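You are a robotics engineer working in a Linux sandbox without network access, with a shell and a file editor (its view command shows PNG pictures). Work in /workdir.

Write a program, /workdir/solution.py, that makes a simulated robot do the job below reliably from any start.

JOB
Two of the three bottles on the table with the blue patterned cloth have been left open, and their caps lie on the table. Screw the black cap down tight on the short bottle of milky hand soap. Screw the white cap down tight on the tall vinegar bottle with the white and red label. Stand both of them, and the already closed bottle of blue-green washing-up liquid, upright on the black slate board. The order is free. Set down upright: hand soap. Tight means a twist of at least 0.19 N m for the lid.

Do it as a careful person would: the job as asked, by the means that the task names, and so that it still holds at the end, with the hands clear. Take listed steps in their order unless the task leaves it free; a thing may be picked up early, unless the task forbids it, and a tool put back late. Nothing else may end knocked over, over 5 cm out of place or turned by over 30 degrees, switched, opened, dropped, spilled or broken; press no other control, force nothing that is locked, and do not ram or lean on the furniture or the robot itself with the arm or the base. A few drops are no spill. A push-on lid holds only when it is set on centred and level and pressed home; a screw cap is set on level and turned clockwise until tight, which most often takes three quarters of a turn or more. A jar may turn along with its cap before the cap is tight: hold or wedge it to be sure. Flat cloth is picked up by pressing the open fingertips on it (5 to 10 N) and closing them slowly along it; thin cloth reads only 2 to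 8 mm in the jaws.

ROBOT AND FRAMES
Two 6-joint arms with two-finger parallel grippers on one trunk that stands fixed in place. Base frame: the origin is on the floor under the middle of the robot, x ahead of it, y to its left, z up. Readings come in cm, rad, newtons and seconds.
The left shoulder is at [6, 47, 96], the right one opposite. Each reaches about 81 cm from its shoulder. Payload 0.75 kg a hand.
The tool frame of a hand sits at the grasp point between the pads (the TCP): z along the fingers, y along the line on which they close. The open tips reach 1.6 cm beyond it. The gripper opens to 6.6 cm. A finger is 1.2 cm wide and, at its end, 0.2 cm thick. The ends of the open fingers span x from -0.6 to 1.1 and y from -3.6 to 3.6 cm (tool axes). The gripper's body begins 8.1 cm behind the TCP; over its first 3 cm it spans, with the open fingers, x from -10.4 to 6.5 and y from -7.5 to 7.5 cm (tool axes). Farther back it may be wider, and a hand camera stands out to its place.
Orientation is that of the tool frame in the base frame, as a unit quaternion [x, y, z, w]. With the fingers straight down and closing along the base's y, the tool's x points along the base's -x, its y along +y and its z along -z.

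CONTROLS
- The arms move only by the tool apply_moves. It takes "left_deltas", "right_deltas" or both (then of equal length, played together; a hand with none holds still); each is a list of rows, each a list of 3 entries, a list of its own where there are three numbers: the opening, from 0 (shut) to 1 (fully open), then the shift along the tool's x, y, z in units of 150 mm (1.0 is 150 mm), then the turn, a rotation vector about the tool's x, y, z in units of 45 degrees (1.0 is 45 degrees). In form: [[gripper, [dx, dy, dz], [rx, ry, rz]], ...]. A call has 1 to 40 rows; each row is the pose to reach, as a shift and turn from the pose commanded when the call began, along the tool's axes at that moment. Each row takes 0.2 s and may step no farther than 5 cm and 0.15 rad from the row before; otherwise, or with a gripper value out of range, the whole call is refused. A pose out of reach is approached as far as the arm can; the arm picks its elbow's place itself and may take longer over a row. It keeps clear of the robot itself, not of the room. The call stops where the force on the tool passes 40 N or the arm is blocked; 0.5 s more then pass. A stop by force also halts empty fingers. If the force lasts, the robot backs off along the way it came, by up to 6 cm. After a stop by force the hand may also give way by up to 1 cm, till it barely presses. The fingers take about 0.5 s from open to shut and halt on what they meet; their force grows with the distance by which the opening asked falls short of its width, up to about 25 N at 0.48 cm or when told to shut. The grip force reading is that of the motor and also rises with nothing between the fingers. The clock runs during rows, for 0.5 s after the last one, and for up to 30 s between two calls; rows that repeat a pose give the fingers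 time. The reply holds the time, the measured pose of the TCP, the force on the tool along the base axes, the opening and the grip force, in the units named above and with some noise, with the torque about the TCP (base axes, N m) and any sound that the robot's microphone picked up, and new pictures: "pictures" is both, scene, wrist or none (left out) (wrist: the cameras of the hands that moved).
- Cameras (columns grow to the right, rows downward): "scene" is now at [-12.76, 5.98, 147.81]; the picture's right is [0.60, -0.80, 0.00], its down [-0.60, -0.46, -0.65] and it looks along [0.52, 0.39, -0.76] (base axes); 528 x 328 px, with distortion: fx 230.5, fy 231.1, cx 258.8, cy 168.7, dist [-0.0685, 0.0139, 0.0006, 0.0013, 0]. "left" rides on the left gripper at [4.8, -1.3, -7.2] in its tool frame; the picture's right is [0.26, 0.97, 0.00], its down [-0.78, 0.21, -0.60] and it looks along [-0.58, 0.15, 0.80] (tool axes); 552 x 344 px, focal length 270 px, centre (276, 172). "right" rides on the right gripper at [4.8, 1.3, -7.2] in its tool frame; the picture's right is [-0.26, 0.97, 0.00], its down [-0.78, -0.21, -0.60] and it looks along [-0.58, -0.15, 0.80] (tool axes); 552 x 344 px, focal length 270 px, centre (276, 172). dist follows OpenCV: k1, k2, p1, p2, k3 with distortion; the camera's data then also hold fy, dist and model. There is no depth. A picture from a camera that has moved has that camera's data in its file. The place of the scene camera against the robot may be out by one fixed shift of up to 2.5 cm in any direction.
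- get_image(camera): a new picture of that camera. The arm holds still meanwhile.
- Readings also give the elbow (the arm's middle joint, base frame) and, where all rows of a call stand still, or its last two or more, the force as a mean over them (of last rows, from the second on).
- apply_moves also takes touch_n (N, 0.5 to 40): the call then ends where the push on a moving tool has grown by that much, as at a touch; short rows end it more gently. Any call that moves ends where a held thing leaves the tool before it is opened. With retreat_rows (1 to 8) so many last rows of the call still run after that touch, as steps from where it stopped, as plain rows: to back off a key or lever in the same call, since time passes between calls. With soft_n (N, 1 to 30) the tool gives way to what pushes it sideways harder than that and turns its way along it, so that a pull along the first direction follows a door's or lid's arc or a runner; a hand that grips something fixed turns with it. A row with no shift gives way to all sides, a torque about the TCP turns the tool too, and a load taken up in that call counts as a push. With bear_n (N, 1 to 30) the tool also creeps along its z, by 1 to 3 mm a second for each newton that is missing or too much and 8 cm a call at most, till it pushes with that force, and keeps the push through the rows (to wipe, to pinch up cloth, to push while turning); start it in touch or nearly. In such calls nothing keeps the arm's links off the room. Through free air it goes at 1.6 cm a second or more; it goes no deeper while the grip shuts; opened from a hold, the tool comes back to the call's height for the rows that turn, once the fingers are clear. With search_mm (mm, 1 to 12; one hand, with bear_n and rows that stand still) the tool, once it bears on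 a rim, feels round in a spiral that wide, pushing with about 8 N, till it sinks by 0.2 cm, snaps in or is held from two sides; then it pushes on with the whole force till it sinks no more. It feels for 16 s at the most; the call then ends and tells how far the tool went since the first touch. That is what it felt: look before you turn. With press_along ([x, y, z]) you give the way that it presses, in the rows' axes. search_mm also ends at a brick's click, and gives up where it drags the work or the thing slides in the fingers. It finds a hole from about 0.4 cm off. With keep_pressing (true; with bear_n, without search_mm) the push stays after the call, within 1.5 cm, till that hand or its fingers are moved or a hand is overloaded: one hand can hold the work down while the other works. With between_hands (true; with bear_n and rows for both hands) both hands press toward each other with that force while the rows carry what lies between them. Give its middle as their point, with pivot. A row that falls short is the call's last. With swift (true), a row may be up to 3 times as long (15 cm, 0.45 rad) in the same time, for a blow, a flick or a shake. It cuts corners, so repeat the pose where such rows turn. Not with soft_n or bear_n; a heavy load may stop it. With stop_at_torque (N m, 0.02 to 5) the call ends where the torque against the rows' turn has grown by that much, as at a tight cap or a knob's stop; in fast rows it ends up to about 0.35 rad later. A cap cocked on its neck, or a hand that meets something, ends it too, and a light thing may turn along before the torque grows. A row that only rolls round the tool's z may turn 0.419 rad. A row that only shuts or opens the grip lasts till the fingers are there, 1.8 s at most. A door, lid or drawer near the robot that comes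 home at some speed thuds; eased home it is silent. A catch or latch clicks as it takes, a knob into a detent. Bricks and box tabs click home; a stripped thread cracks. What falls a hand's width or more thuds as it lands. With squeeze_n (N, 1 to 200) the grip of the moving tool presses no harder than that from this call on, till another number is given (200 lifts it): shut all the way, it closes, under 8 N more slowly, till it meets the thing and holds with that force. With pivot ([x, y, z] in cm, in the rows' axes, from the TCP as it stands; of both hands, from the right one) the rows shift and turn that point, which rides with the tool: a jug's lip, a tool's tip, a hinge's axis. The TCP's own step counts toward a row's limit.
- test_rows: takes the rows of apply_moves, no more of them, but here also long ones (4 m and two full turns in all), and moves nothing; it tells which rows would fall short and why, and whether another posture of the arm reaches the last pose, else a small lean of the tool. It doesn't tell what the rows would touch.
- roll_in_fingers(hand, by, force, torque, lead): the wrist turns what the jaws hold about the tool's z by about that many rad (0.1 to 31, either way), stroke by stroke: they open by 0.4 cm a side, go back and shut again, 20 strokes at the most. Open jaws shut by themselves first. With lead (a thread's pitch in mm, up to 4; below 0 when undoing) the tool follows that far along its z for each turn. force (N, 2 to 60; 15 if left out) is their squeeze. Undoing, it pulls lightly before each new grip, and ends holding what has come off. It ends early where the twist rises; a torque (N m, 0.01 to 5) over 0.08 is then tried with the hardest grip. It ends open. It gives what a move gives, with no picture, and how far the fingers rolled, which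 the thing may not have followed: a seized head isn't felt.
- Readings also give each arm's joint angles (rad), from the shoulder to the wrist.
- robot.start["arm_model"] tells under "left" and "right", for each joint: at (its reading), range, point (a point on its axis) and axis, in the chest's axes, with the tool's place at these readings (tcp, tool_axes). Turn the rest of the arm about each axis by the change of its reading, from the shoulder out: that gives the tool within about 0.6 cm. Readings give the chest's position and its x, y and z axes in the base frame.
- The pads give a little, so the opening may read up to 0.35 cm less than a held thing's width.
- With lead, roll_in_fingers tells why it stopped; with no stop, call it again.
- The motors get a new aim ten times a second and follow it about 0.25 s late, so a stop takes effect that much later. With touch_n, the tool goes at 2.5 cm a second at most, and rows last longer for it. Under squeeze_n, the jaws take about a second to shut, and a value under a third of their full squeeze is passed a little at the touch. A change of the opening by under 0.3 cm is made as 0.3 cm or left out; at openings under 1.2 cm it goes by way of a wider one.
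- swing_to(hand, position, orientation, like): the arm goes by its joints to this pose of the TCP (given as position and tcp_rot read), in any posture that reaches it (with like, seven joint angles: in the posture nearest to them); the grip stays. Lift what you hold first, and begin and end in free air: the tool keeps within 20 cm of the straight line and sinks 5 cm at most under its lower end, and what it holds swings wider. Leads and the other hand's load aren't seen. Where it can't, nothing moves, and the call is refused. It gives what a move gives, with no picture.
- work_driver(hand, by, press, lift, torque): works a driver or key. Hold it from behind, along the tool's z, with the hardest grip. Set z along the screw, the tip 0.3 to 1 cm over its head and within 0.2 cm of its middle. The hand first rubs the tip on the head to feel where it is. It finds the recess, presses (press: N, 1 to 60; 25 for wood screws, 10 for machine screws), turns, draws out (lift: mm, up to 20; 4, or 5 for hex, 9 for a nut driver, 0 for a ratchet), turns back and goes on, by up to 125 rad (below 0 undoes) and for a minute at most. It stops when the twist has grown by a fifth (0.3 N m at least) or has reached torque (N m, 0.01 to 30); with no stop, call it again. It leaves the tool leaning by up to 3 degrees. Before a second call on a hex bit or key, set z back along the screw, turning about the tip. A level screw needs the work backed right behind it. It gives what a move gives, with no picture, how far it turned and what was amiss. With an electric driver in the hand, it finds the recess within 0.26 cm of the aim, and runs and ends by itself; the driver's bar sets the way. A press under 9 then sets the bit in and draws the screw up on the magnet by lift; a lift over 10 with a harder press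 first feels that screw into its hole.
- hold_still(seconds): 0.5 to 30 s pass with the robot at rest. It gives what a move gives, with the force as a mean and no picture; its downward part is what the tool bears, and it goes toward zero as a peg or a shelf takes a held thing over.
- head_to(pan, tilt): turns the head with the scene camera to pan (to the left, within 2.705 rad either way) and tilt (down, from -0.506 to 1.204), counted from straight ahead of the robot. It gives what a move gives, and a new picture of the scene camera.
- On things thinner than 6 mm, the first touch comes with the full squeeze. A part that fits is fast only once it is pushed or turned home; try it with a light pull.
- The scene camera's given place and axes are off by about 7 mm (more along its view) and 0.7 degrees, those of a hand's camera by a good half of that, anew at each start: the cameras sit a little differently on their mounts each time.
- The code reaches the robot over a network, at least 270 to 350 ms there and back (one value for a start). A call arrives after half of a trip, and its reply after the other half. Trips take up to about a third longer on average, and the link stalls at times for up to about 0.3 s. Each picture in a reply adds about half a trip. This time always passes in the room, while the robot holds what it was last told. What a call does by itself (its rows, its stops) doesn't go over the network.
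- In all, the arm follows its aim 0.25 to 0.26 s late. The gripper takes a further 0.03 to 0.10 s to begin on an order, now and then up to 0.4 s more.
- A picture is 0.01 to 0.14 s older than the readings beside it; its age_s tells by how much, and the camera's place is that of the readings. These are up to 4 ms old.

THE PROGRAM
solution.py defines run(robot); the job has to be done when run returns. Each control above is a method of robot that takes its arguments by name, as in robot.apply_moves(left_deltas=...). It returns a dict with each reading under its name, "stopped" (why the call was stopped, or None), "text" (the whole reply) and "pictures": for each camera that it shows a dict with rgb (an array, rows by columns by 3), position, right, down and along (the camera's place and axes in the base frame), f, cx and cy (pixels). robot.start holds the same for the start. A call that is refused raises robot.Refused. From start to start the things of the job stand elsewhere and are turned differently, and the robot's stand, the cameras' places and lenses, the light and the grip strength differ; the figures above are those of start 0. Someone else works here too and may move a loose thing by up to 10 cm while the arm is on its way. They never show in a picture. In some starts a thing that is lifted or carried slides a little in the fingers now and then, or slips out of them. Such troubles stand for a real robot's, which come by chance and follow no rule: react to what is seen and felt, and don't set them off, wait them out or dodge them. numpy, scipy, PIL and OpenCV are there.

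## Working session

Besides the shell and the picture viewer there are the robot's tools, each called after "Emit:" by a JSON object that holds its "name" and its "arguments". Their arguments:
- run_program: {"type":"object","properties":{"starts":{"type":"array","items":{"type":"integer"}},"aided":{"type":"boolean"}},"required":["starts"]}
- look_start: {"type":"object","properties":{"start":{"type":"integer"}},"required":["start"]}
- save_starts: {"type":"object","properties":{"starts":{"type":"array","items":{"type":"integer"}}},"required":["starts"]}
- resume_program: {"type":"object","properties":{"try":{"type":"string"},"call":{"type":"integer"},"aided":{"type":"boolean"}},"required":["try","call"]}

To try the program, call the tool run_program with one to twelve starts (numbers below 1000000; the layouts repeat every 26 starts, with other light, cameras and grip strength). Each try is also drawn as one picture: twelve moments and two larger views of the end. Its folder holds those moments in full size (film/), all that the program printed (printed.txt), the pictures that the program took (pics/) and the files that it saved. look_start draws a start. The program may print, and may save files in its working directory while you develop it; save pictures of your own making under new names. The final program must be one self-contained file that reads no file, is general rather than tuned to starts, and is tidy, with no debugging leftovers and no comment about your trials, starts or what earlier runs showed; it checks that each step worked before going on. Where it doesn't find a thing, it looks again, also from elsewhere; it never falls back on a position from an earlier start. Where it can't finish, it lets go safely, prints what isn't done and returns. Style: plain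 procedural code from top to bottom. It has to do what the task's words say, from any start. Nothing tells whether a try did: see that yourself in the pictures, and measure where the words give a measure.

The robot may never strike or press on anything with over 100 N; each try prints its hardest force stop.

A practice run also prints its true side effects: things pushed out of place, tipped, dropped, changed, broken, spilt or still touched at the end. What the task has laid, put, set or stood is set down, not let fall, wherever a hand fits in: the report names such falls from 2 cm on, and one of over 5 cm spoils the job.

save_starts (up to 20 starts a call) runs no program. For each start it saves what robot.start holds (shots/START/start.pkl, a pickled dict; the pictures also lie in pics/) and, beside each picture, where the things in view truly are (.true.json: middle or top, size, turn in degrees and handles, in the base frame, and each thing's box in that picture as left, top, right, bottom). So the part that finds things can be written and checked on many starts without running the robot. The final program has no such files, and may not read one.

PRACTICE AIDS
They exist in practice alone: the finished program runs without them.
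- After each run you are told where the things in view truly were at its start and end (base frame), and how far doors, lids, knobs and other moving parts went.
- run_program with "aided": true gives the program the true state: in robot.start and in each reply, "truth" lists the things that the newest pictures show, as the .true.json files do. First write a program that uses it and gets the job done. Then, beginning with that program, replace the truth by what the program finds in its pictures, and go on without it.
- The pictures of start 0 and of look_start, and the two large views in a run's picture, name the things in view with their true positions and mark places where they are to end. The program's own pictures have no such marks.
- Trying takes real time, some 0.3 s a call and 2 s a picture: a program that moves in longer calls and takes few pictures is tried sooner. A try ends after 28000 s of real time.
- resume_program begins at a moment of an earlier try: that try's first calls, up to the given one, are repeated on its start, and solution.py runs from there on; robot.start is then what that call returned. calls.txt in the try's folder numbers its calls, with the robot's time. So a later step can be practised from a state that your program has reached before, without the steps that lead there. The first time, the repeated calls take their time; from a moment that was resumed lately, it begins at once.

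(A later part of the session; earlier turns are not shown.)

```bash
cd /workdir/dev; cat p5_plan.py
```

```text
# ---------------------------------------------------------------- planning

# Each thing as stacked cylinders (radius, top) and, for bottles, the heights that matter.
SHAPES = {
    "washing-up liquid": [(3.8, 13.0), (2.7, 15.0), (1.5, 20.1)],
    "hand soap": [(3.2, 10.5), (2.4, 12.2), (1.5, 16.2)],
    "vinegar": [(2.5, 18.5), (1.5, 27.2)],
    "black cap": [(1.5, 1.6)],
    "white cap": [(1.5, 1.6)],
}
NECK_GRIP = {"washing-up liquid": 17.1, "hand soap": 14.3, "vinegar": 22.8}
BODY_GRIP = {"hand soap": 7.5, "vinegar": 14.0}
MOUTH = {"washing-up liquid": 19.6, "hand soap": 15.8, "vinegar": 26.8}
CAP_OF = {"hand soap": "black cap", "vinegar": "white cap"}
CAP_GRIP = 1.85
HOLD_PITCH = 0.42
STROKE = 2.8
# The task's 0.19 N m, and what the wrist's friction adds to its reading.
TIGHT = 0.19 + 0.08
SURVEY_TARGETS = [(34, 0), (60, 0), (34, -15), (34, 15), (42, -8), (58, 8), (42, 8)]
SLATE = np.array([33.0, 13.0, 1.8])
TRUNK_FRONT, TRUNK_TOP, MAST_FRONT = 17.5, 84.0, -8.0
# The gripper as balls (x, y, z, radius) in the tool's axes; a finger's y counts from its inner face.
FINGER_BALLS = np.array([[0.2, 0.1, 1.0, 0.8], [0.2, 0.4, -0.5, 1.3], [0.1, 0.9, -2.2, 1.8],
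                         [1.2, 1.2, -4.0, 1.8], [-1.2, 1.2, -4.0, 1.8], [0, 1.4, -6.2, 2.2]])
HAND_BALLS = np.array([[0, y, -8.7, 2.9] for y in (-5.6, -2.8, 0, 2.8, 5.6)]
                      + [[5.2, -1.4, -7.7, 1.4], [-1, 0, -11.6, 3.2], [-5, 0, -12, 2.2],
                         [-8.7, 0, -11.6, 3.2], [0, 0, -15.5, 3.8], [0, 0, -20, 3.8]])
TRAVEL = np.array([50, 50, 35, 15, 15, 8])
SAFE = 3.0
YAWS = np.radians(np.arange(-150, 151, 10))


def grip_height(name):
    """Where a bottle is carried: by its neck, or by its cap where that covers the neck."""
    return MOUTH[name] - 0.4 if name == "hand soap" and name in state["capped"] else NECK_GRIP[name]


def balls(hand, q, gap):
    """Centres and radii of the balls that stand for the arm at each row of joint angles."""
    tcp, axes, elbow, wrist = forward(hand, q)
    finger = FINGER_BALLS + [0, gap / 2, 0, 0]
    tool = np.vstack([finger, finger * [1, -1, 1, 1], HAND_BALLS * [1, SIDE[hand], 1, 1]])
    centres = [tcp[:, None] + tool[:, :3] @ np.swapaxes(axes, 1, 2),
               np.linspace(elbow, wrist, 7, endpoint=False, axis=1),
               np.linspace(elbow, arms[hand]["shoulder"], 4, axis=1)[:, 1:-1]]
    return np.concatenate(centres, 1), np.r_[tool[:, 3], [4.5], [3.2] * 6, [4.5] * 2]


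def beyond(*gaps):
    return np.sqrt(sum(np.maximum(gap, 0) ** 2 for gap in gaps))


def on_slate(points):
    """Coordinates along the slate from its near end, and across it from its middle line."""
    centre, yaw = state["slate"]
    return (points[..., :2] - centre) @ turn(2, yaw)[:2, :2] + [SLATE[0] / 2, 0]


def slate_gaps(points):
    return np.moveaxis(np.abs(on_slate(points) - [SLATE[0] / 2, 0]) - SLATE[:2] / 2, -1, 0)


def free_distance(points, ignore=()):
    """How far points are from the table, the trunk, the chairs and the things."""
    x, y, z = np.moveaxis(points, -1, 0)
    height = z - state["table"]
    distances = [beyond(x - TRUNK_FRONT, z - TRUNK_TOP), beyond(x - MAST_FRONT, np.abs(y) - 18),
                 beyond(CLOTH_WIDTH / 2 + 5 - np.abs(y - state["middle"]), height - 12)]
    if "table" not in ignore:
        distances.append(height)
    if state["unsure"]:
        distances.append(beyond(23 - x, height - 27.5))
    if state["slate"]:
        distances.append(beyond(*slate_gaps(points), height - SLATE[2]))
    for name, foot in things.items():
        if name not in ignore:
            aside = np.hypot(x - foot[0], y - foot[1])
            distances += [beyond(aside - radius, z - foot[2] - top) for radius, top in SHAPES[name]]
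    return np.min(distances, axis=0)


def within_reach(hand, q):
    """Well inside the joints' ranges, neither stretched out nor with the wrist straight or folded."""
    arm = arms[hand]
    return (np.all((q > arm["low"] + 0.14) & (q < arm["high"] - 0.14), -1)
            & (q[..., 2] - arm["crank"] > 0.75) & (q[..., 4] > 0.33) & (q[..., 4] < 1.76))


def strain(hand, q):
    return 40 * np.maximum(1.05 - (q[..., 2] - arms[hand]["crank"]), 0) + 20 * np.maximum(0.55 - q[..., 4], 0)


def clearance(hand, q, ignore=(), gap=OPEN):
    """The arm's least distance from everything else, the other arm included."""
    centres, radii = balls(hand, q, gap)
    distances = free_distance(centres, ignore)
    if "other arm" not in ignore:
        other = OTHER[hand]
        others, sizes = balls(other, joints(other)[None], finger_gap(other))
        for centre, size in zip(others[0], sizes):
            distances = np.minimum(distances, np.linalg.norm(centres - centre, axis=-1) - size)
    return (distances - radii).min(1)


def room(hand, q, ignore=(), gap=OPEN):
    """The clearance for joint angles of any shape, and -9 where they are out of reach."""
    result = np.full(q.shape[:-1], -9.0)
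    good = within_reach(hand, q)
    if good.any():
        result[good] = clearance(hand, q[good], ignore, gap)
    return result


def crowding(distance):
    """The cost of coming so near to something; infinite where it is too near."""
    return np.where(distance > 0.7, 3 * np.maximum(3.5 - distance, 0) ** 2, np.inf)


def rest_pose(hand):
    return inverse(hand, [27, SIDE[hand] * 46, 113], tool_axes(0.0, 1.35))


def inward(hand, points):
    """The level direction from points toward the shoulder."""
    way = (arms[hand]["shoulder"] - points) * [1, 1, 0]
    return way / np.linalg.norm(way, axis=-1, keepdims=True)


def route(hand, goal, margin, ignore=()):
    """A free path of joint angles from where the arm is to the goal, or None."""
    ends, gap = np.array([joints(hand), goal]), finger_gap(hand)
    tips, axes = forward(hand, ends)[:2]
    vias = np.vstack([inverse(hand, tips + up * UP + back * inward(hand, tips) - out * axes[..., 2], axes)
                      for up in (0, 5, 11, 18, 27) for back in (0, 8, 18) for out in (0, 6)])
    vias = np.vstack([vias, np.c_[vias[:, :3], vias.reshape(-1, 2, 6)[:, ::-1].reshape(-1, 6)[:, 3:]]])
    nodes = np.vstack([ends, rest_pose(hand), vias[room(hand, vias, ignore, gap) > margin]])
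    lengths = np.linalg.norm((nodes[:, None] - nodes) * TRAVEL, axis=-1) + 6
    at_ends, passed = clearance(hand, ends, ignore, gap) - 0.3, set()
    for _ in range(600):
        before = csgraph.dijkstra(lengths, indices=0, return_predecessors=True)[1]
        if before[1] < 0:
            break
        chain = [1]
        while chain[0]:
            chain.insert(0, before[chain[0]])
        for a, b in set(zip(chain, chain[1:])) - passed:
            q = np.linspace(nodes[a], nodes[b], int(lengths[a, b] / 1.5))
            away = np.linalg.norm(forward(hand, q)[0][:, None] - tips, axis=-1)
            if np.all(clearance(hand, q, ignore, gap) > np.minimum(margin, (at_ends + 0.15 * away).min(1))):
                passed.add((a, b))
            else:
                lengths[a, b] = 0
        if passed.issuperset(zip(chain, chain[1:])):
            return nodes[chain[1:]]
    return None


def viewpoints(hand, target):
    """Free postures in which the hand's camera looks at the target; steep ones for calibrating."""
    yaw, pitch, roll, distance = state["random"].uniform(
        [-np.pi, 0.75 if state["calibrated"] else 0.95, -np.pi, 40], [np.pi, DOWN, np.pi, 56], (3000, 4)).T
    aim = tool_axes(yaw, pitch, roll)
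    axes = aim @ turn(1, 0.25)
    q = inverse(hand, target - distance[:, None] * aim[..., 2] - axes @ arms[hand]["mount"][0], axes)
    q = q[within_reach(hand, q) & (strain(hand, q) < 5) & (np.abs(q[:, 3]) < 1.7)]
    return q[room(hand, q) > SAFE + 1]


def way_out(axes):
    """The line on which a hand leaves a bottle and comes at it: back, and a little up."""
    return 0.25 * UP - axes[..., 2]


def side_joints(hand, points, yaws, pitch, back=0.0):
    """Joint angles that reach for points from the side, with the hand's camera on top."""
    axes = tool_axes(yaws, pitch, np.pi)
    return inverse(hand, points + back * way_out(axes), axes)


def entry_cost(hand, points, yaws, pitch, ignore):
    """The cost of reaching in from the side, or of drawing back from there."""
    q = np.array([side_joints(hand, points, yaws, pitch, back) for back in (0, 3, 6, 8.5)])
    cost = crowding(room(hand, q, ("table", *ignore)).min(0)) + strain(hand, q).max(0)
    return np.where(np.abs(np.diff(q, axis=0)).max((0, -1)) < 0.7, cost, np.inf)


def floor_at(points):
    return state["table"] + SLATE[2] * (beyond(*slate_gaps(points)) == 0)


def carry_height(points):
    """The foot's height on the way: just over the cloth, and just over the slate near that."""
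    return state["table"] + 2.2 + SLATE[2] * np.clip((11 - beyond(*slate_gaps(points))) / 5, 0, 1)


def standing_room(name, feet, ignore=()):
    """The gap between a thing on each foot and the other things."""
    gaps = [feet[..., 0] - TRUNK_FRONT, CLOTH_WIDTH / 2 - 6 - np.abs(feet[..., 1] - state["middle"])]
    gaps += [np.linalg.norm((feet - foot)[..., :2], axis=-1) - SHAPES[other][0][0]
             for other, foot in things.items() if other not in (name, *ignore)]
    return np.min(gaps, axis=0) - SHAPES[name][0][0]


def plan_carry(hand, name, pitch, feet, wish, held_yaw=None):
    """The cheapest low way for a bottle over a grid of feet, to an end whose cost is wish.

    Returns the cost and the way as rows of x, y and the hand's yaw."""
    lifted = np.dstack([feet[..., :2], carry_height(feet) + grip_height(name)])[:, :, None]
    q = side_joints(hand, lifted, YAWS, pitch)
    cost = (crowding(room(hand, q, ("table", name), 3.0)) + strain(hand, q)
            + crowding(standing_room(name, feet))[..., None])
    free = np.isfinite(cost)
    nodes, q, cost = np.argwhere(free), q[free], cost[free]
    places, yaws = feet[nodes[:, 0], nodes[:, 1]], YAWS[nodes[:, 2]]
    starts = np.nonzero(np.linalg.norm((places - things[name])[:, :2], axis=1) < 0.1)[0]
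    if held_yaw is None:
        entry = entry_cost(hand, things[name] + grip_height(name) * UP, yaws[starts], pitch, [name])
    else:
        entry = np.where(np.abs(yaws[starts] - held_yaw) < 0.2, 0, np.inf)
    if not np.isfinite(entry).any():
        return np.inf, None
    a, b = spatial.cKDTree(nodes).query_pairs(1.8, output_type="ndarray").T
    lengths = np.linalg.norm(nodes[a] - nodes[b], axis=1) * (0.4 + 0.08 * (cost[a] + cost[b]))
    lengths[np.abs(q[a] - q[b]).max(1) > 0.7] = np.inf
    count = len(nodes)
    graph = sparse.coo_matrix((np.r_[lengths, entry + 1], (np.r_[a, starts], np.r_[b, [count] * len(starts)])),
                              (count + 1, count + 1))
    total, before = csgraph.dijkstra(graph, False, count, True)
    total = total[:-1] + wish[nodes[:, 0], nodes[:, 1]]
    ends = np.isfinite(total)
    total[ends] += entry_cost(hand, places[ends] + grip_height(name) * UP, yaws[ends], pitch, [name])
    if not np.isfinite(total).any():
        return np.inf, None
    chain = [total.argmin()]
    while before[chain[0]] != count:
        chain.insert(0, before[chain[0]])
    return total.min(), np.c_[places[chain, :2], yaws[chain]]


def feet_around(name):
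    """A grid of places to stand on that runs through the thing's own."""
    x, y = things[name][:2]
    x, y = np.meshgrid(np.arange(21 + (x - 21) % 1.5, 84, 1.5),
                       np.arange(-33 + (y - state["middle"] + 33) % 1.5, 33, 1.5) + state["middle"])
    return np.dstack([x, y, floor_at(np.dstack([x, y]))])


def plan_move(name, wish_for):
    """The best hand, pitch and way to bring a bottle to a place of the wished kind, or None."""
    feet = feet_around(name)
    wish = wish_for(name, feet)
    plans = [(*plan_carry(hand, name, pitch, feet, wish), hand, pitch)
             for hand in HANDS for pitch in (0.3, 0.65)]
    cost, way, hand, pitch = min(plans, key=lambda plan: plan[0])
    return None if way is None else {"cost": cost, "way": way, "hand": hand, "pitch": pitch}


def slate_margin(name, feet):
    return -slate_gaps(feet).max(0) - SHAPES[name][0][0]


def slate_places(name, feet):
    """Inside the slate's edges, and far enough out to leave room for the bottles to come."""
    widths = [2 * SHAPES[other][0][0] for other in NECK_GRIP
              if other != name and slate_margin(other, things[other]) < 0]
    along, across = np.moveaxis(on_slate(feet), -1, 0)
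    spare = (along - SHAPES[name][0][0] - sum(widths)) / (len(widths) + 1)
    cost = 14 * len(widths) * np.maximum(3.2 - spare, 0) ** 2 + 0.3 * across ** 2
    margin = slate_margin(name, feet)
    cost += crowding(margin + 0.7) + crowding(standing_room(name, feet))
    return np.where(margin > 0.6, cost, np.inf)


def cloth_places(name, feet):
    """Open places on the cloth."""
    return (crowding(beyond(*slate_gaps(feet)) - SHAPES[name][0][0])
            + crowding(standing_room(name, feet) / 2.5) + 0.5 * np.abs(feet[..., 1]))


def top_joints(hand, point, roll):
    """Joint angles with the fingers straight down at a point and the wrist rolled so."""
    q = inverse(hand, point, tool_axes(0.0, DOWN) + np.zeros(np.shape(point)[:-1] + (3, 3)))
    q = np.array(np.broadcast_arrays(*np.moveaxis(q[..., :5], -1, 0), roll))
    return np.moveaxis(q, 0, -1)


def plan_pick(hand, cap):
    """The cost of taking a cap from above, and the best roll of the wrist for it."""
    rolls = np.linspace(-2.8, 2.8, 29)
    q = np.array([top_joints(hand, things[cap] + (CAP_GRIP + up) * UP, rolls) for up in (0, 4, 8)])
    cost = (crowding(room(hand, q, ("table", "other arm", cap), 5.0).min(0)) + strain(hand, q).max(0)
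            + 0.3 * np.abs(rolls))
    cost = np.nan_to_num(cost, nan=np.inf, posinf=np.inf)
    return cost.min(), rolls[cost.argmin()]


def plan_hold(hand, name, feet):
    """For each foot: the cost of holding the bottle by its body, and the best yaw for it."""
    cost = entry_cost(hand, feet[..., None, :] + BODY_GRIP[name] * UP, YAWS, HOLD_PITCH,
                      [name, "other arm"])
    return cost.min(-1), YAWS[cost.argmin(-1)]


def work_cost(hand, name, foot):
    """The cost of capping a bottle on this foot with this hand while the other holds it."""
    q = np.array([top_joints(hand, foot + (MOUTH[name] + up) * UP, np.linspace(-2.8, 2.8, 15))
                  for up in (0.5, 3.5)])
    cost = crowding(room(hand, q, (name, "other arm"), 4.5).min()) + strain(hand, q).max()
    if not np.isfinite(cost):
        return np.inf
    stood, things[name] = things[name], foot
    cost += plan_hold(OTHER[hand], name, foot)[0]
    if name not in state["capped"]:
        cost += plan_pick(hand, CAP_OF[name])[0]
    things[name] = stood
    return cost


def work_places(name, feet):
    """Places on the cloth where one hand can hold the bottle and the other can cap it."""
    cost = crowding(beyond(*slate_gaps(feet)) - SHAPES[name][0][0]) + crowding(standing_room(name, feet))
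    reach = np.array([np.linalg.norm((feet - arms[hand]["shoulder"])[..., :2], axis=-1) for hand in HANDS])
    cost[(reach.min(0) > 54) | (reach.max(0) > 76)] = np.inf
    for i, j in np.argwhere(np.isfinite(cost)):
        cost[i, j] += work_cost(HANDS[reach[:, i, j].argmin()], name, feet[i, j])
    return cost
```

```bash
cd /workdir/dev; cat p6_act.py; cat devhook.py; cat build.sh; cat offl.py
```

```text
# ---------------------------------------------------------------- looking

def take_view(hand):
    """A picture from the hand's camera, with the other arm masked out."""
    stand(hand, pictures="wrist")
    view, other = new_view(state["reply"], hand), OTHER[hand]
    centres, radii = balls(other, joints(other)[None], finger_gap(other))
    depths = (centres[0] - view["t"]) @ view["R"][:, 2]
    for pixel, depth, radius in zip(project(view, centres[0]), depths, radii):
        if depth > radius + 2 and not arms[other]["load"]:
            cv2.circle(view["mask"], pixel.astype(int).tolist(), int(view["lens"][0, 0] * radius / depth), 0, -1)
    return view


def go(hand, goal, ignore=()):
    for margin, step in ((SAFE, 3.5), (2.0, 2.0), (1.2, 1.2)):
        path = route(hand, goal, margin, ignore)
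        if path is not None:
            return follow(hand, path, step)
    raise RuntimeError(f"the {hand} arm has no free way")


def rest(hand):
    if np.abs(joints(hand) - rest_pose(hand)).max() > 0.08:
        go(hand, rest_pose(hand))


def rest_both():
    """Park both arms, first one that has a free way."""
    first = "right" if route("left", rest_pose("left"), SAFE) is None else "left"
    rest(first)
    rest(OTHER[first])


def rise(hand):
    """Lift the hand over the top of all bottles, wherever they may stand."""
    tcp, axes = tool_pose(hand)
    path = [joints(hand)]
    for _ in range(20):
        centres, radii = balls(hand, path[-1][None], OPEN)
        if (centres[0, :, 2] - radii).min() > state["table"] + 30:
            break
        tcp = tcp + 2 * UP + 0.4 * inward(hand, tcp)
        q = inverse(hand, tcp, axes)
        smooth = within_reach(hand, q) and np.abs(q - path[-1]).max() < 0.3
        path.append(q if smooth else path[-1] - [0, 0.04, 0, 0, 0, 0])
    if len(path) > 1:
        follow(hand, path[1:], 2.0)


def survey(hand, targets):
    """Views of the targets from postures that differ as much as they can."""
    chosen = [joints(hand)]
    for target in targets:
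        q = viewpoints(hand, target)
        if len(q):
            apart = np.linalg.norm((q[:, None] - chosen) * [2, 2, 2, 1, 1.5, 0.5], axis=-1).min(1)
            chosen.append(q[apart.argmax()])
    views = []
    for q in sorted(chosen[1:], key=lambda q: q[5]):
        go(hand, q)
        views.append(take_view(hand))
    rest(hand)
    return views


def look_around(targets):
    """Survey with both hands, keeping them over all that may stand on the table."""
    state["unsure"] = True
    rest_both()
    views = survey("left", targets) + survey("right", targets)
    state["unsure"] = False
    return views


def locate_cloth():
    for hand in HANDS:
        follow(hand, rest_pose(hand))
    for pan, tilt in ((0.0, 0.9), (0.2, 0.8), (-0.2, 1.0)):
        middle = find_cloth(new_view(call("head_to", pan=pan, tilt=tilt), "scene"))
        if middle is not None:
            state["middle"] = middle
            return
    raise RuntimeError("the blue cloth is not to be seen")


def locate_things():
    """Find the slate, the bottles and the loose caps; the first time, also calibrate the arms."""
    targets = [foot + SHAPES[name][-1][1] / 2 * UP for name, foot in things.items()]
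    targets += [np.array([x, state["middle"] + y, TABLE]) for x, y in SURVEY_TARGETS]
    views = look_around(targets[:len(SURVEY_TARGETS)])
    if not state["calibrated"]:
        state["calibrated"] = calibrate(views)
        note('calibrated', state["calibrated"], state['middle'], state['table'])
        if not state["calibrated"]:
            raise RuntimeError("the cloth's pattern is too faint to go by")
    slate = find_slate(views)
    if slate is None:
        raise RuntimeError("the slate is not to be seen")
    state["slate"] = slate
    in_use = [CAP_OF.get(name) for name in state["capped"]] + [arms[hand]["load"] for hand in HANDS]
    names = [name for name in LOOKS if name not in in_use]
    for k, name in enumerate(names):
        foot, score = find_thing(name, views, names[:k])
        note('found', name, foot, score, slate_margin(name, foot))
        if score < 0.15:
            raise RuntimeError(f"the {name} is not to be seen")
        things[name] = foot


def confirm(name, hand):
    """Look from near by that a thing stands where it is thought to; returns the place that is seen."""
    view = take_view(hand)
    if name in MOUTH:
        parts, least = looks_of(name)[:1 + in_sight(view, things[name] + MOUTH[name] * UP)], 0.2
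    else:
        parts, least = CAP_FROM_NEAR, 0.6
    foot, score = best_foot(parts, [view], grid(things[name], (0.6, 0.6), 0.3))
    rival = best_foot(parts, [view], vacant(grid(things[name], (10.5, 10.5), 0.3), set(things) - {name}))
    note('confirm', name, foot - things[name], score, len(parts), rival[0] - things[name], rival[1])
    if score < max(least, 0.7 * rival[1]):
        raise RuntimeError(f"the {name} is not where it was")
    return foot


# ---------------------------------------------------------------- handling bottles

def shut_on(hand, name, least, most):
    gap = set_grip(hand, 0, 3)
    note('gripped', name, gap, tool_pose(hand)[0] - things.get(name, 0))
    if not least < gap < most:
        raise RuntimeError(f"the {hand} hand has no proper hold of the {name}")
    arms[hand]["load"] = name


def let_go(hand, opening):
    arms[hand]["load"] = None
    set_grip(hand, opening, 2)


def reach_in(hand, name, height, yaw, pitch, short=0.0):
    """Come at a bottle from the side with open fingers, and look at it again on the way."""
    axes = tool_axes(yaw, pitch, np.pi)
    arms[hand]["grip"] = 1.0
    go(hand, side_joints(hand, things[name] + height * UP, yaw, pitch, 8.0))
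    confirm(name, hand)
    slide(hand, things[name] + height * UP + 4.5 * way_out(axes), axes, tolerance=(0.4, 0.6))
    confirm(name, hand)
    slide(hand, things[name] + height * UP - short * axes[:, 2], axes, 1.0, (0.25, 0.3))


def draw_back(hand):
    let_go(hand, OPEN)
    tcp, axes = tool_pose(hand)
    slide(hand, tcp + 8 * way_out(axes), axes, 1.2)


def set_down(hand, rows):
    """Lower the bottle until it bears on what is under it."""
    stand(hand, rows, bear_n=3, press_along=(-UP @ tool_pose(hand)[1]).tolist())


def move_bottle(name, plan):
    hand, pitch, way = plan["hand"], plan["pitch"], plan["way"]
    note('move', name, hand, pitch, way[0], way[-1], plan['cost'])
    reach_in(hand, name, grip_height(name), way[0, 2], pitch)
    shut_on(hand, name, 1.0, 3.3)
    way[0, :2] = things[name][:2]
    way[1:-1] = (way[:-2] + 2 * way[1:-1] + way[2:]) / 4
    path = side_joints(hand, np.c_[way[:, :2], carry_height(way) + grip_height(name)], way[:, 2], pitch)
    follow(hand, path[0], 0.7)
    settle(hand, path[0], (0.6, 0.6))
    for k in range(1, len(path), 7):
        follow(hand, path[k:k + 7], 1.5)
        note('carry', name, finger_gap(hand), tool_pose(hand)[0] - forward(hand, path[k:k + 7][-1])[0])
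    foot = np.r_[way[-1, :2], floor_at(way[-1])]
    descend(hand, foot + grip_height(name) * UP, tool_axes(way[-1, 2], pitch, np.pi), (1.5, 0.8))
    set_down(hand, 8)
    note('down', name, tool_pose(hand)[0] - foot - grip_height(name) * UP, finger_gap(hand))
    things[name] = np.r_[tool_pose(hand)[0][:2], foot[2]]
    draw_back(hand)
    confirm(name, hand)


# ---------------------------------------------------------------- handling caps

def pick_cap(hand, cap):
    roll = plan_pick(hand, cap)[1]
    arms[hand]["grip"] = 5.0 / OPEN
    go(hand, top_joints(hand, things[cap] + (CAP_GRIP + 6) * UP, roll))
    things[cap] = confirm(cap, hand)
    point, axes = forward(hand, top_joints(hand, things[cap] + CAP_GRIP * UP, roll))[:2]
    descend(hand, point, axes, (3.0, 2.0, 1.3, 0.65, 0))
    shut_on(hand, cap, 2.7, 3.1)
    del things[cap]
    slide(hand, point + 4 * UP, axes)


def put_cap_down(hand):
    """Lay the cap that a hand still holds on a free place."""
    cap = arms[hand]["load"]
    choices = []
    for foot in grid((31, state["middle"] + 14 * SIDE[hand]), (6, 12), 3.0) + state["table"] * UP:
        things[cap] = foot
        cost, roll = plan_pick(hand, cap)
        choices.append((cost + cloth_places(cap, foot), roll, foot))
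    cost, roll, foot = min(choices, key=lambda choice: choice[0])
    del things[cap]
    point, axes = forward(hand, top_joints(hand, foot + CAP_GRIP * UP, roll))[:2]
    go(hand, top_joints(hand, point + 5 * UP, roll))
    descend(hand, point, axes, (2.5, 1.5, 0.7))
    stand(hand, 6, bear_n=3)
    let_go(hand, 5.0)
    things[cap] = foot
    slide(hand, point + 5 * UP, axes)


def above_neck(hand, name):
    """Joint angles from which the hand's camera sees the neck past the held cap."""
    point, roll = things[name] + (MOUTH[name] + CAP_GRIP + 3.2) * UP, STROKE * SIDE[hand]
    return top_joints(hand, point - 1.5 * forward(hand, top_joints(hand, point, roll))[1][:, 0], roll)


def set_cap_on(hand, name):
    """Hook the cap's lower edge over the neck and draw it across until it sinks. True if it did."""
    view = take_view(hand)
    rim, lean = find_held_cap(view, hand)
    if not find_top(view, name):
        return False
    level = forward(hand, above_neck(hand, name))[1]
    low_side = 1 if lean > 0.05 else -1
    axes = level @ turn(1, lean - 0.16 * low_side)
    centred = things[name] + MOUTH[name] * UP - axes @ rim
    descend(hand, centred + (0.05 + 0.3 * low_side) * level[:, 0], axes, (3.0, 2.2, 1.5, 0.8))
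    for rows, across in ((4, 0.6 if low_side > 0 else 0.4), (1, 0.35), (1, 0.35), (1, -0.3)):
        shares = np.r_[np.zeros(rows), np.linspace(0.2, 1, 5), np.ones(4)]
        shifts = np.outer(shares, -low_side * across * level[:, 0] @ axes)
        apply_rows(hand, shifts, 0 * shifts, bear_n=3)
        note('set', name, (tool_pose(hand)[0] - centred) @ level, lids(name))
        if centred[2] - tool_pose(hand)[0][2] > 0.6:
            return True
    slide(hand, tool_pose(hand)[0] + 2.5 * UP, axes, 0.7)
    return False


def twist(hand, angle, step, **options):
    """Roll the hand clockwise about the cap; True if nothing stopped it."""
    turns = np.outer(np.linspace(0, angle, int(abs(angle) / step) + 2)[1:], [0, 0, 1])
    return apply_rows(hand, 0 * turns, turns, **options)


def stroke_left(hand):
    return STROKE + SIDE[hand] * joints(hand)[5]


def leave_cap(hand, name):
    let_go(hand, 4.6)
    follow(hand, top_joints(hand, things[name] + (MOUTH[name] + 3.6) * UP, joints(hand)[5]), 1.2)


def take_cap_on_neck(hand, name):
    """Roll back and take the cap on the bottle by its middle, for a new stroke."""
    if stroke_left(hand) < 2 * STROKE - 0.3:
        twist(hand, stroke_left(hand) - 2 * STROKE, 0.38)
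    find_top(take_view(hand), name)
    note('cap on neck', name, lids(name))
    q = top_joints(hand, things[name] + (MOUTH[name] + 0.7) * UP, joints(hand)[5])
    descend(hand, *forward(hand, q)[:2], (2.1, 1.4, 0.7, 0))
    gap = set_grip(hand, 0, 3)
    note('regripped', name, gap)
    if gap < 0.6:
        state["capped"].remove(name)
        raise RuntimeError(f"the {CAP_OF[name]} has fallen off")
    return gap > 2.7


def tighten(hand):
    """Turn on in small steps through the seal to the thread's end. True if the twist stays high."""
    twists = []
    while len(twists) < 5:
        twist(hand, 0.1, 0.06)
        twists.append(state["reply"][hand + "_moment"][2])
        if twists[-1] > 0.5 or (len(twists) > 1 and max(twists[-2:]) < TIGHT):
            break
    note('tighten', np.array(twists), finger_gap(hand))
    return np.mean(twists[-2:]) > TIGHT and finger_gap(hand) > 2.6


def screw_down(hand, name):
    """Turn the cap stroke by stroke until it is tight."""
    for _ in range(5):
        if take_cap_on_neck(hand, name):
            tight, before = False, stroke_left(hand)
            while not tight and stroke_left(hand) > 0.8:
                if twist(hand, stroke_left(hand) - 0.3, 0.14, bear_n=2, stop_at_torque=0.15):
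                    break
                tight = tighten(hand)
            state["turned"][name] += before - stroke_left(hand)
            note('turned', name, state["turned"][name], tight, tool_pose(hand)[0] - things[name], lids(name))
            if tight and state["turned"][name] > 3.5:
                return leave_cap(hand, name)
            if tight:
                # So early a stop means that the cap is cocked: turn it back until it lies level.
                twist(hand, stroke_left(hand) - 2 * STROKE, 0.14)
                state["turned"][name] -= before - stroke_left(hand)
        leave_cap(hand, name)
    raise RuntimeError(f"the {CAP_OF[name]} does not come tight")


def cap_bottle(name, hand):
    """Close a bottle with one hand while the other holds it."""
    holder = OTHER[hand]
    note('cap', name, hand)
    if name not in state["capped"]:
        pick_cap(hand, CAP_OF[name])
    go(hand, above_neck(hand, name))
    reach_in(holder, name, BODY_GRIP[name], plan_hold(holder, name, things[name])[1], HOLD_PITCH, 0.4)
    shut_on(holder, name, 2 * SHAPES[name][0][0] - 0.8, 2 * SHAPES[name][0][0] + 0.1)
    checkpoint('held', name=name, hand=hand)
    for _ in range(5):
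        if name in state["capped"]:
            break
        follow(hand, above_neck(hand, name), 1.0)
        if set_cap_on(hand, name):
            state["capped"].add(name)
            state["turned"][name] = 0.0
    if name not in state["capped"]:
        raise RuntimeError(f"the {CAP_OF[name]} does not go on")
    leave_cap(hand, name)
    screw_down(hand, name)
    state["tight"].add(name)
    draw_back(holder)


# ---------------------------------------------------------------- the job

def is_placed(name):
    return name in things and slate_margin(name, things[name]) > -0.3


def undone():
    return ([f"the {name} is not capped tight" for name in CAP_OF if name not in state["tight"]]
            + [f"the {name} does not stand on the slate" for name in NECK_GRIP if not is_placed(name)])


def advance(name):
    """Do the next step for one bottle; False if none can be done as things stand."""
    if name in state["tight"]:
        plan = plan_move(name, slate_places)
    else:
        cost, hand = min((work_cost(hand, name, things[name]), hand) for hand in HANDS)
        plan = plan_move(name, work_places) if cost > 10 else None
        note('work cost', name, cost, plan and plan['cost'])
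        if np.isfinite(cost) and (plan is None or cost < plan["cost"] + 5):
            cap_bottle(name, hand)
            return True
    if plan:
        move_bottle(name, plan)
    return plan is not None


def make_room(names):
    """Move a bottle out of a crowded place."""
    for name in state["random"].permutation(names):
        plan = plan_move(name, cloth_places)
        if plan and np.linalg.norm(plan["way"][-1, :2] - things[name][:2]) > 3:
            return move_bottle(name, plan)
    raise RuntimeError("no bottle can be reached")


def work():
    """Look at how things stand and go on step by step, until a fresh look finds nothing left to do."""
    if not state["calibrated"]:
        locate_cloth()
    for _ in range(3):
        locate_things()
        if not undone():
            return
        for hand in HANDS:
            if arms[hand]["load"]:
                put_cap_down(hand)
        checkpoint('located')
        for _ in range(14):
            rest_both()
            names = [name for name in NECK_GRIP if name not in state["tight"] or not is_placed(name)]
            if not names:
                break
            if not any(advance(name) for name in names):
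                make_room(names)
            checkpoint('step')
    raise RuntimeError("the work does not get on")


def free_hands():
    """Set down a bottle that is held, let go of all but a loose cap, and lift the hands clear."""
    for hand in sorted(HANDS, key=lambda hand: tool_pose(hand)[1][2, 2]):
        if arms[hand]["load"] in NECK_GRIP:
            set_down(hand, 15)
        if tool_pose(hand)[1][2, 2] > -0.7 and tool_pose(hand)[0][2] < state["table"] + 31:
            draw_back(hand)
        elif not arms[hand]["load"]:
            let_go(hand, 5.0)
        rise(hand)


def give_up():
    """Let go of everything and park the arms."""
    free_hands()
    for hand in HANDS:
        if arms[hand]["load"]:
            put_cap_down(hand)
    rest_both()


def run(robot):
    state.update(robot=robot, reply=robot.start, table=TABLE, middle=0.0, slate=None, unsure=True,
                 calibrated=False, capped={"washing-up liquid"}, tight={"washing-up liquid"}, turned={},
                 random=np.random.default_rng(0))
    for hand in HANDS:
        set_up_arm(hand, robot.start)
    for attempt in range(ATTEMPTS):
        try:
            if attempt:
                free_hands()
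            work()
            print("Done.")
            return
        except (RuntimeError, robot.Refused) as trouble:
            print(f"Trouble: {trouble}.")
            note('trouble', everything())
    try:
        give_up()
    except (RuntimeError, robot.Refused) as trouble:
        print(f"Trouble while letting go: {trouble}.")
    print("Not done: " + "; ".join(undone() or ["the last look did not bear out the result"]) + ".")


# ======== development only
import pickle, traceback, time, os
np.set_printoptions(precision=2,suppress=True,linewidth=200)
SEEN={}; TR=[]; LOG=[]; BASE=[0]; REAL=([],[])
_call=call
def call(control,**a):
    t=time.time(); r=_call(control,**a); REAL[bool(r.get('pictures'))].append(time.time()-t)
    LOG.append((control,r,{k:v for k,v in a.items() if not k.endswith('deltas')}))
    if 'truth' in r:
        for t in r['truth']:
            if t['name']!='lid':
                o=SEEN.get(t['name'])
                if o is not None and np.hypot(*(np.array(t['centre'])-o)[:2])>1.5 and not any(arms[h]['load'] and t['name'].startswith(arms[h]['load'][:4]) for h in HANDS): print('   [%d] MOVED'%ncall(),t['name'],o,t['centre'])
                SEEN[t['name']]=t['centre']
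        state['truth']=r['truth']; TR.append((ncall(),r['time_s'],r['truth']))
    if r.get('stopped'): print('   [%d] stopped:'%ncall(),r['stopped'][:150])
    for l in r['text'].split('\n'):
        if 'sound' in l or 'heard' in l or 'microphone' in l: print('   [%d]'%ncall(),l)
    return r
def ncall(): return BASE[0]+len(LOG)
def fmt(a): return '%.2f'%a if isinstance(a,(float,np.floating)) else str(a)
def tr(name):
    key={'washing-up liquid':'washing-up','hand soap':'hand','vinegar':'vinegar'}.get(name)
    for t in state.get('truth',[]):
        if key and t['name'].startswith(key): return ' true %s tilt %s yaw %s'%(t['centre'],t['tilt'],t['yaw'])
    return ''
def lids(name):
    T=state.get('truth',[]); b=[t for t in T if t['name'].startswith(name[:4])]
    if not b: return ''
    b=b[0]; l=[t for t in T if t['name']=='lid']
    if not l: return ''
    l=min(l,key=lambda t:np.hypot(*(np.array(t['centre'][:2])-b['centre'][:2])))
    return 'lid %s t%s y%s'%(l['centre'],l['tilt'],l['yaw'])
def everything(): return '; '.join('%s %s t%s'%(t['name'][:5],t['centre'],t['tilt']) for t in state.get('truth',[]))
def note(*a): print('[%d %.0fs]'%(ncall(),state['reply']['time_s']),*[fmt(x) for x in a],tr(a[1]) if len(a)>1 and isinstance(a[1],str) else '')
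VIEWS=[]
_take=take_view
def take_view(hand):
    v=_take(hand)
    VIEWS.append(dict(v,mask=v['mask'].copy(),call=ncall(),truth=state['reply'].get('truth'),things=dict(things),capped=set(state['capped']),slate=state['slate'],pose=tool_pose(hand),gap=finger_gap(hand),by='/'.join(f.name for f in traceback.extract_stack()[-3:-1])))
    return v
def checkpoint(label,**k):
    print('== checkpoint',ncall(),label)
    pickle.dump(({a:b for a,b in state.items() if a not in('robot','reply')},arms,things,k),open('ckpt_%d.pkl'%ncall(),'wb'))
def restore(robot,run,n):
    s,a,t,k=pickle.load(open(f'/workdir/runs/{run}/ckpt_{n}.pkl','rb'))
    state.update(s); arms.update(a); things.update(t); state.update(robot=robot,reply=robot.start); BASE[0]=n
    return k
def dump():
    for c,r,a in LOG:
        for cam in HANDS: r.get('pictures',{}).pop(cam,None)
    pickle.dump([('start',state['robot'].start,{})]+LOG,open('log.pkl','wb'))
    pickle.dump((VIEWS,{a:b for a,b in state.items() if a!='robot'},arms),open('views.pkl','wb'))
_run=run
def main(robot): _run(robot)
def run(robot):
    t=time.time()
    try: main(robot)
    except Exception: traceback.print_exc()
    dump(); print('real',round(time.time()-t),[(len(x),round(sum(x))) for x in REAL])
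#!/bin/sh
cd /workdir/dev; cat p0_head.py p1_kin.py p2_motion.py p3_vision.py p4_detect.py p5_plan.py p6_act.py devhook.py "$@" > ../solution.py; python3 -m py_compile ../solution.py
import sys,pickle,time,os,json,glob
PARTS=['p0_head','p1_kin','p2_motion','p3_vision','p4_detect','p5_plan','p6_act']
src=''.join(open(f'/workdir/dev/{p}.py').read() for p in PARTS if os.path.exists(f'/workdir/dev/{p}.py'))
exec(compile(src,'parts','exec'))
np.set_printoptions(precision=2,suppress=True,linewidth=200)
def load(run): return pickle.load(open(f'/workdir/runs/{run}/log.pkl','rb'))
def begin(L):
    state.clear(); things.clear(); state.update(reply=L[0][1],table=TABLE)
    for h in HANDS: set_up_arm(h,L[0][1])
def views_of(L,cams=HANDS):
    V=[]
    for n,(c,r,a) in enumerate(L):
        if 'left_position' in r: state['reply']=r
        if n==0: continue
        for cam in r.get('pictures',{}):
            if cam in cams: V.append(new_view(r,cam)); V[-1]['call']=n; V[-1]['truth']=r.get('truth'); V[-1]['gap']=state['reply'].get(cam+'_finger_gap')
    return V
def note(*a): print(*a)
def loadv(run):
    V,st,ar=pickle.load(open(f'/workdir/runs/{run}/views.pkl','rb')); state.clear(); state.update(st); arms.update(ar)
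    if len(arms['left']['calibration'])==16:
        p=f'/workdir/pics/cal_{run}.pkl'
        if not os.path.exists(p):
            W,pairs,_,_=pickle.load(open(f'/workdir/pics/pairs_{run}.pkl','rb')); S=[k for k,v in enumerate(W) if v['first']]
            adjust([W[k] for k in S],{k:p for k,p in pairs.items() if k[0] in S}); pickle.dump((arms,state['table']),open(p,'wb'))
        a,state['table']=pickle.load(open(p,'rb')); arms.update(a)
        for v in V: v['pose']=forward(v['camera'],v['q']+arms[v['camera']]['calibration'][:6])[:2]
    for v in V:
        v['t'],v['R']=camera_pose(v,arms[v['camera']]['calibration']); v.pop('log',None)
    return V
def gam(v,g=0.75): return (255*(v['rgb'][:,:,::-1]/255.)**g).astype(np.uint8)
def sheet(ims,cols,sc=1.0):
    ims=[cv2.resize(i,None,fx=sc,fy=sc,interpolation=cv2.INTER_AREA if sc<1 else cv2.INTER_CUBIC) for i in ims]
    while len(ims)%cols: ims.append(ims[0]*0)
    cv2.imwrite('/workdir/pics/t.png',np.vstack([np.hstack(ims[i:i+cols]) for i in range(0,len(ims),cols)]))
KEY={'washing-up liquid':'wash','hand soap':'hand','vinegar':'vine'}
HALF={'washing-up liquid':9.9,'hand soap':7.9,'vinegar':13.4}
def truths(run):
    "true feet by call number, carried forward"
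    L=load(run); now={}; out={}
    for n,(c,r,a) in enumerate(L):
        T=r.get('truth')
        if T:
            for t in T:
                for k,p in KEY.items():
                    if t['name'].startswith(p): now[k]=np.array(t['centre'])-HALF[k]*UP
                if t['name'].startswith('slate'): now['slate']=np.array(t['centre'])
            for t in T:
                if t['name']=='lid' and t['centre'][2]<77:
                    c=np.array(t['centre'])-0.8*UP
                    ks=[k for k in('black cap','white cap') if k in now and np.linalg.norm(now[k]-c)<1]
                    if not ks: ks=['black cap' if c[1]>now.get('slate',[0,0])[1]+5 and 'black cap' not in now else 'white cap']
                    now[ks[0]]=c
        out[n]=dict(now)
    return out
def gauge(V,T):
    v=[v for v in V if v['things']][0]; t=T[v['call']]; G=[w for w in V if not w['things']][-14:]
    state['slate']=v['slate']; state['capped']={'washing-up liquid'}
    return np.mean([best_foot(LOOKS[k],G,grid(v['things'][k],(1.2,1.2),0.3))[0]-t[k] for k in ('black cap','white cap','hand soap') if k in t],0)
def target_of(v):
    tcp,ax=v['pose']; return min(v['things'],key=lambda k:np.linalg.norm(np.cross(v['things'][k][:2].tolist()+[tcp[2]]-tcp,np.r_[ax[:2,2],0]))+0.3*np.linalg.norm((v['things'][k]-tcp)[:2]))
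```

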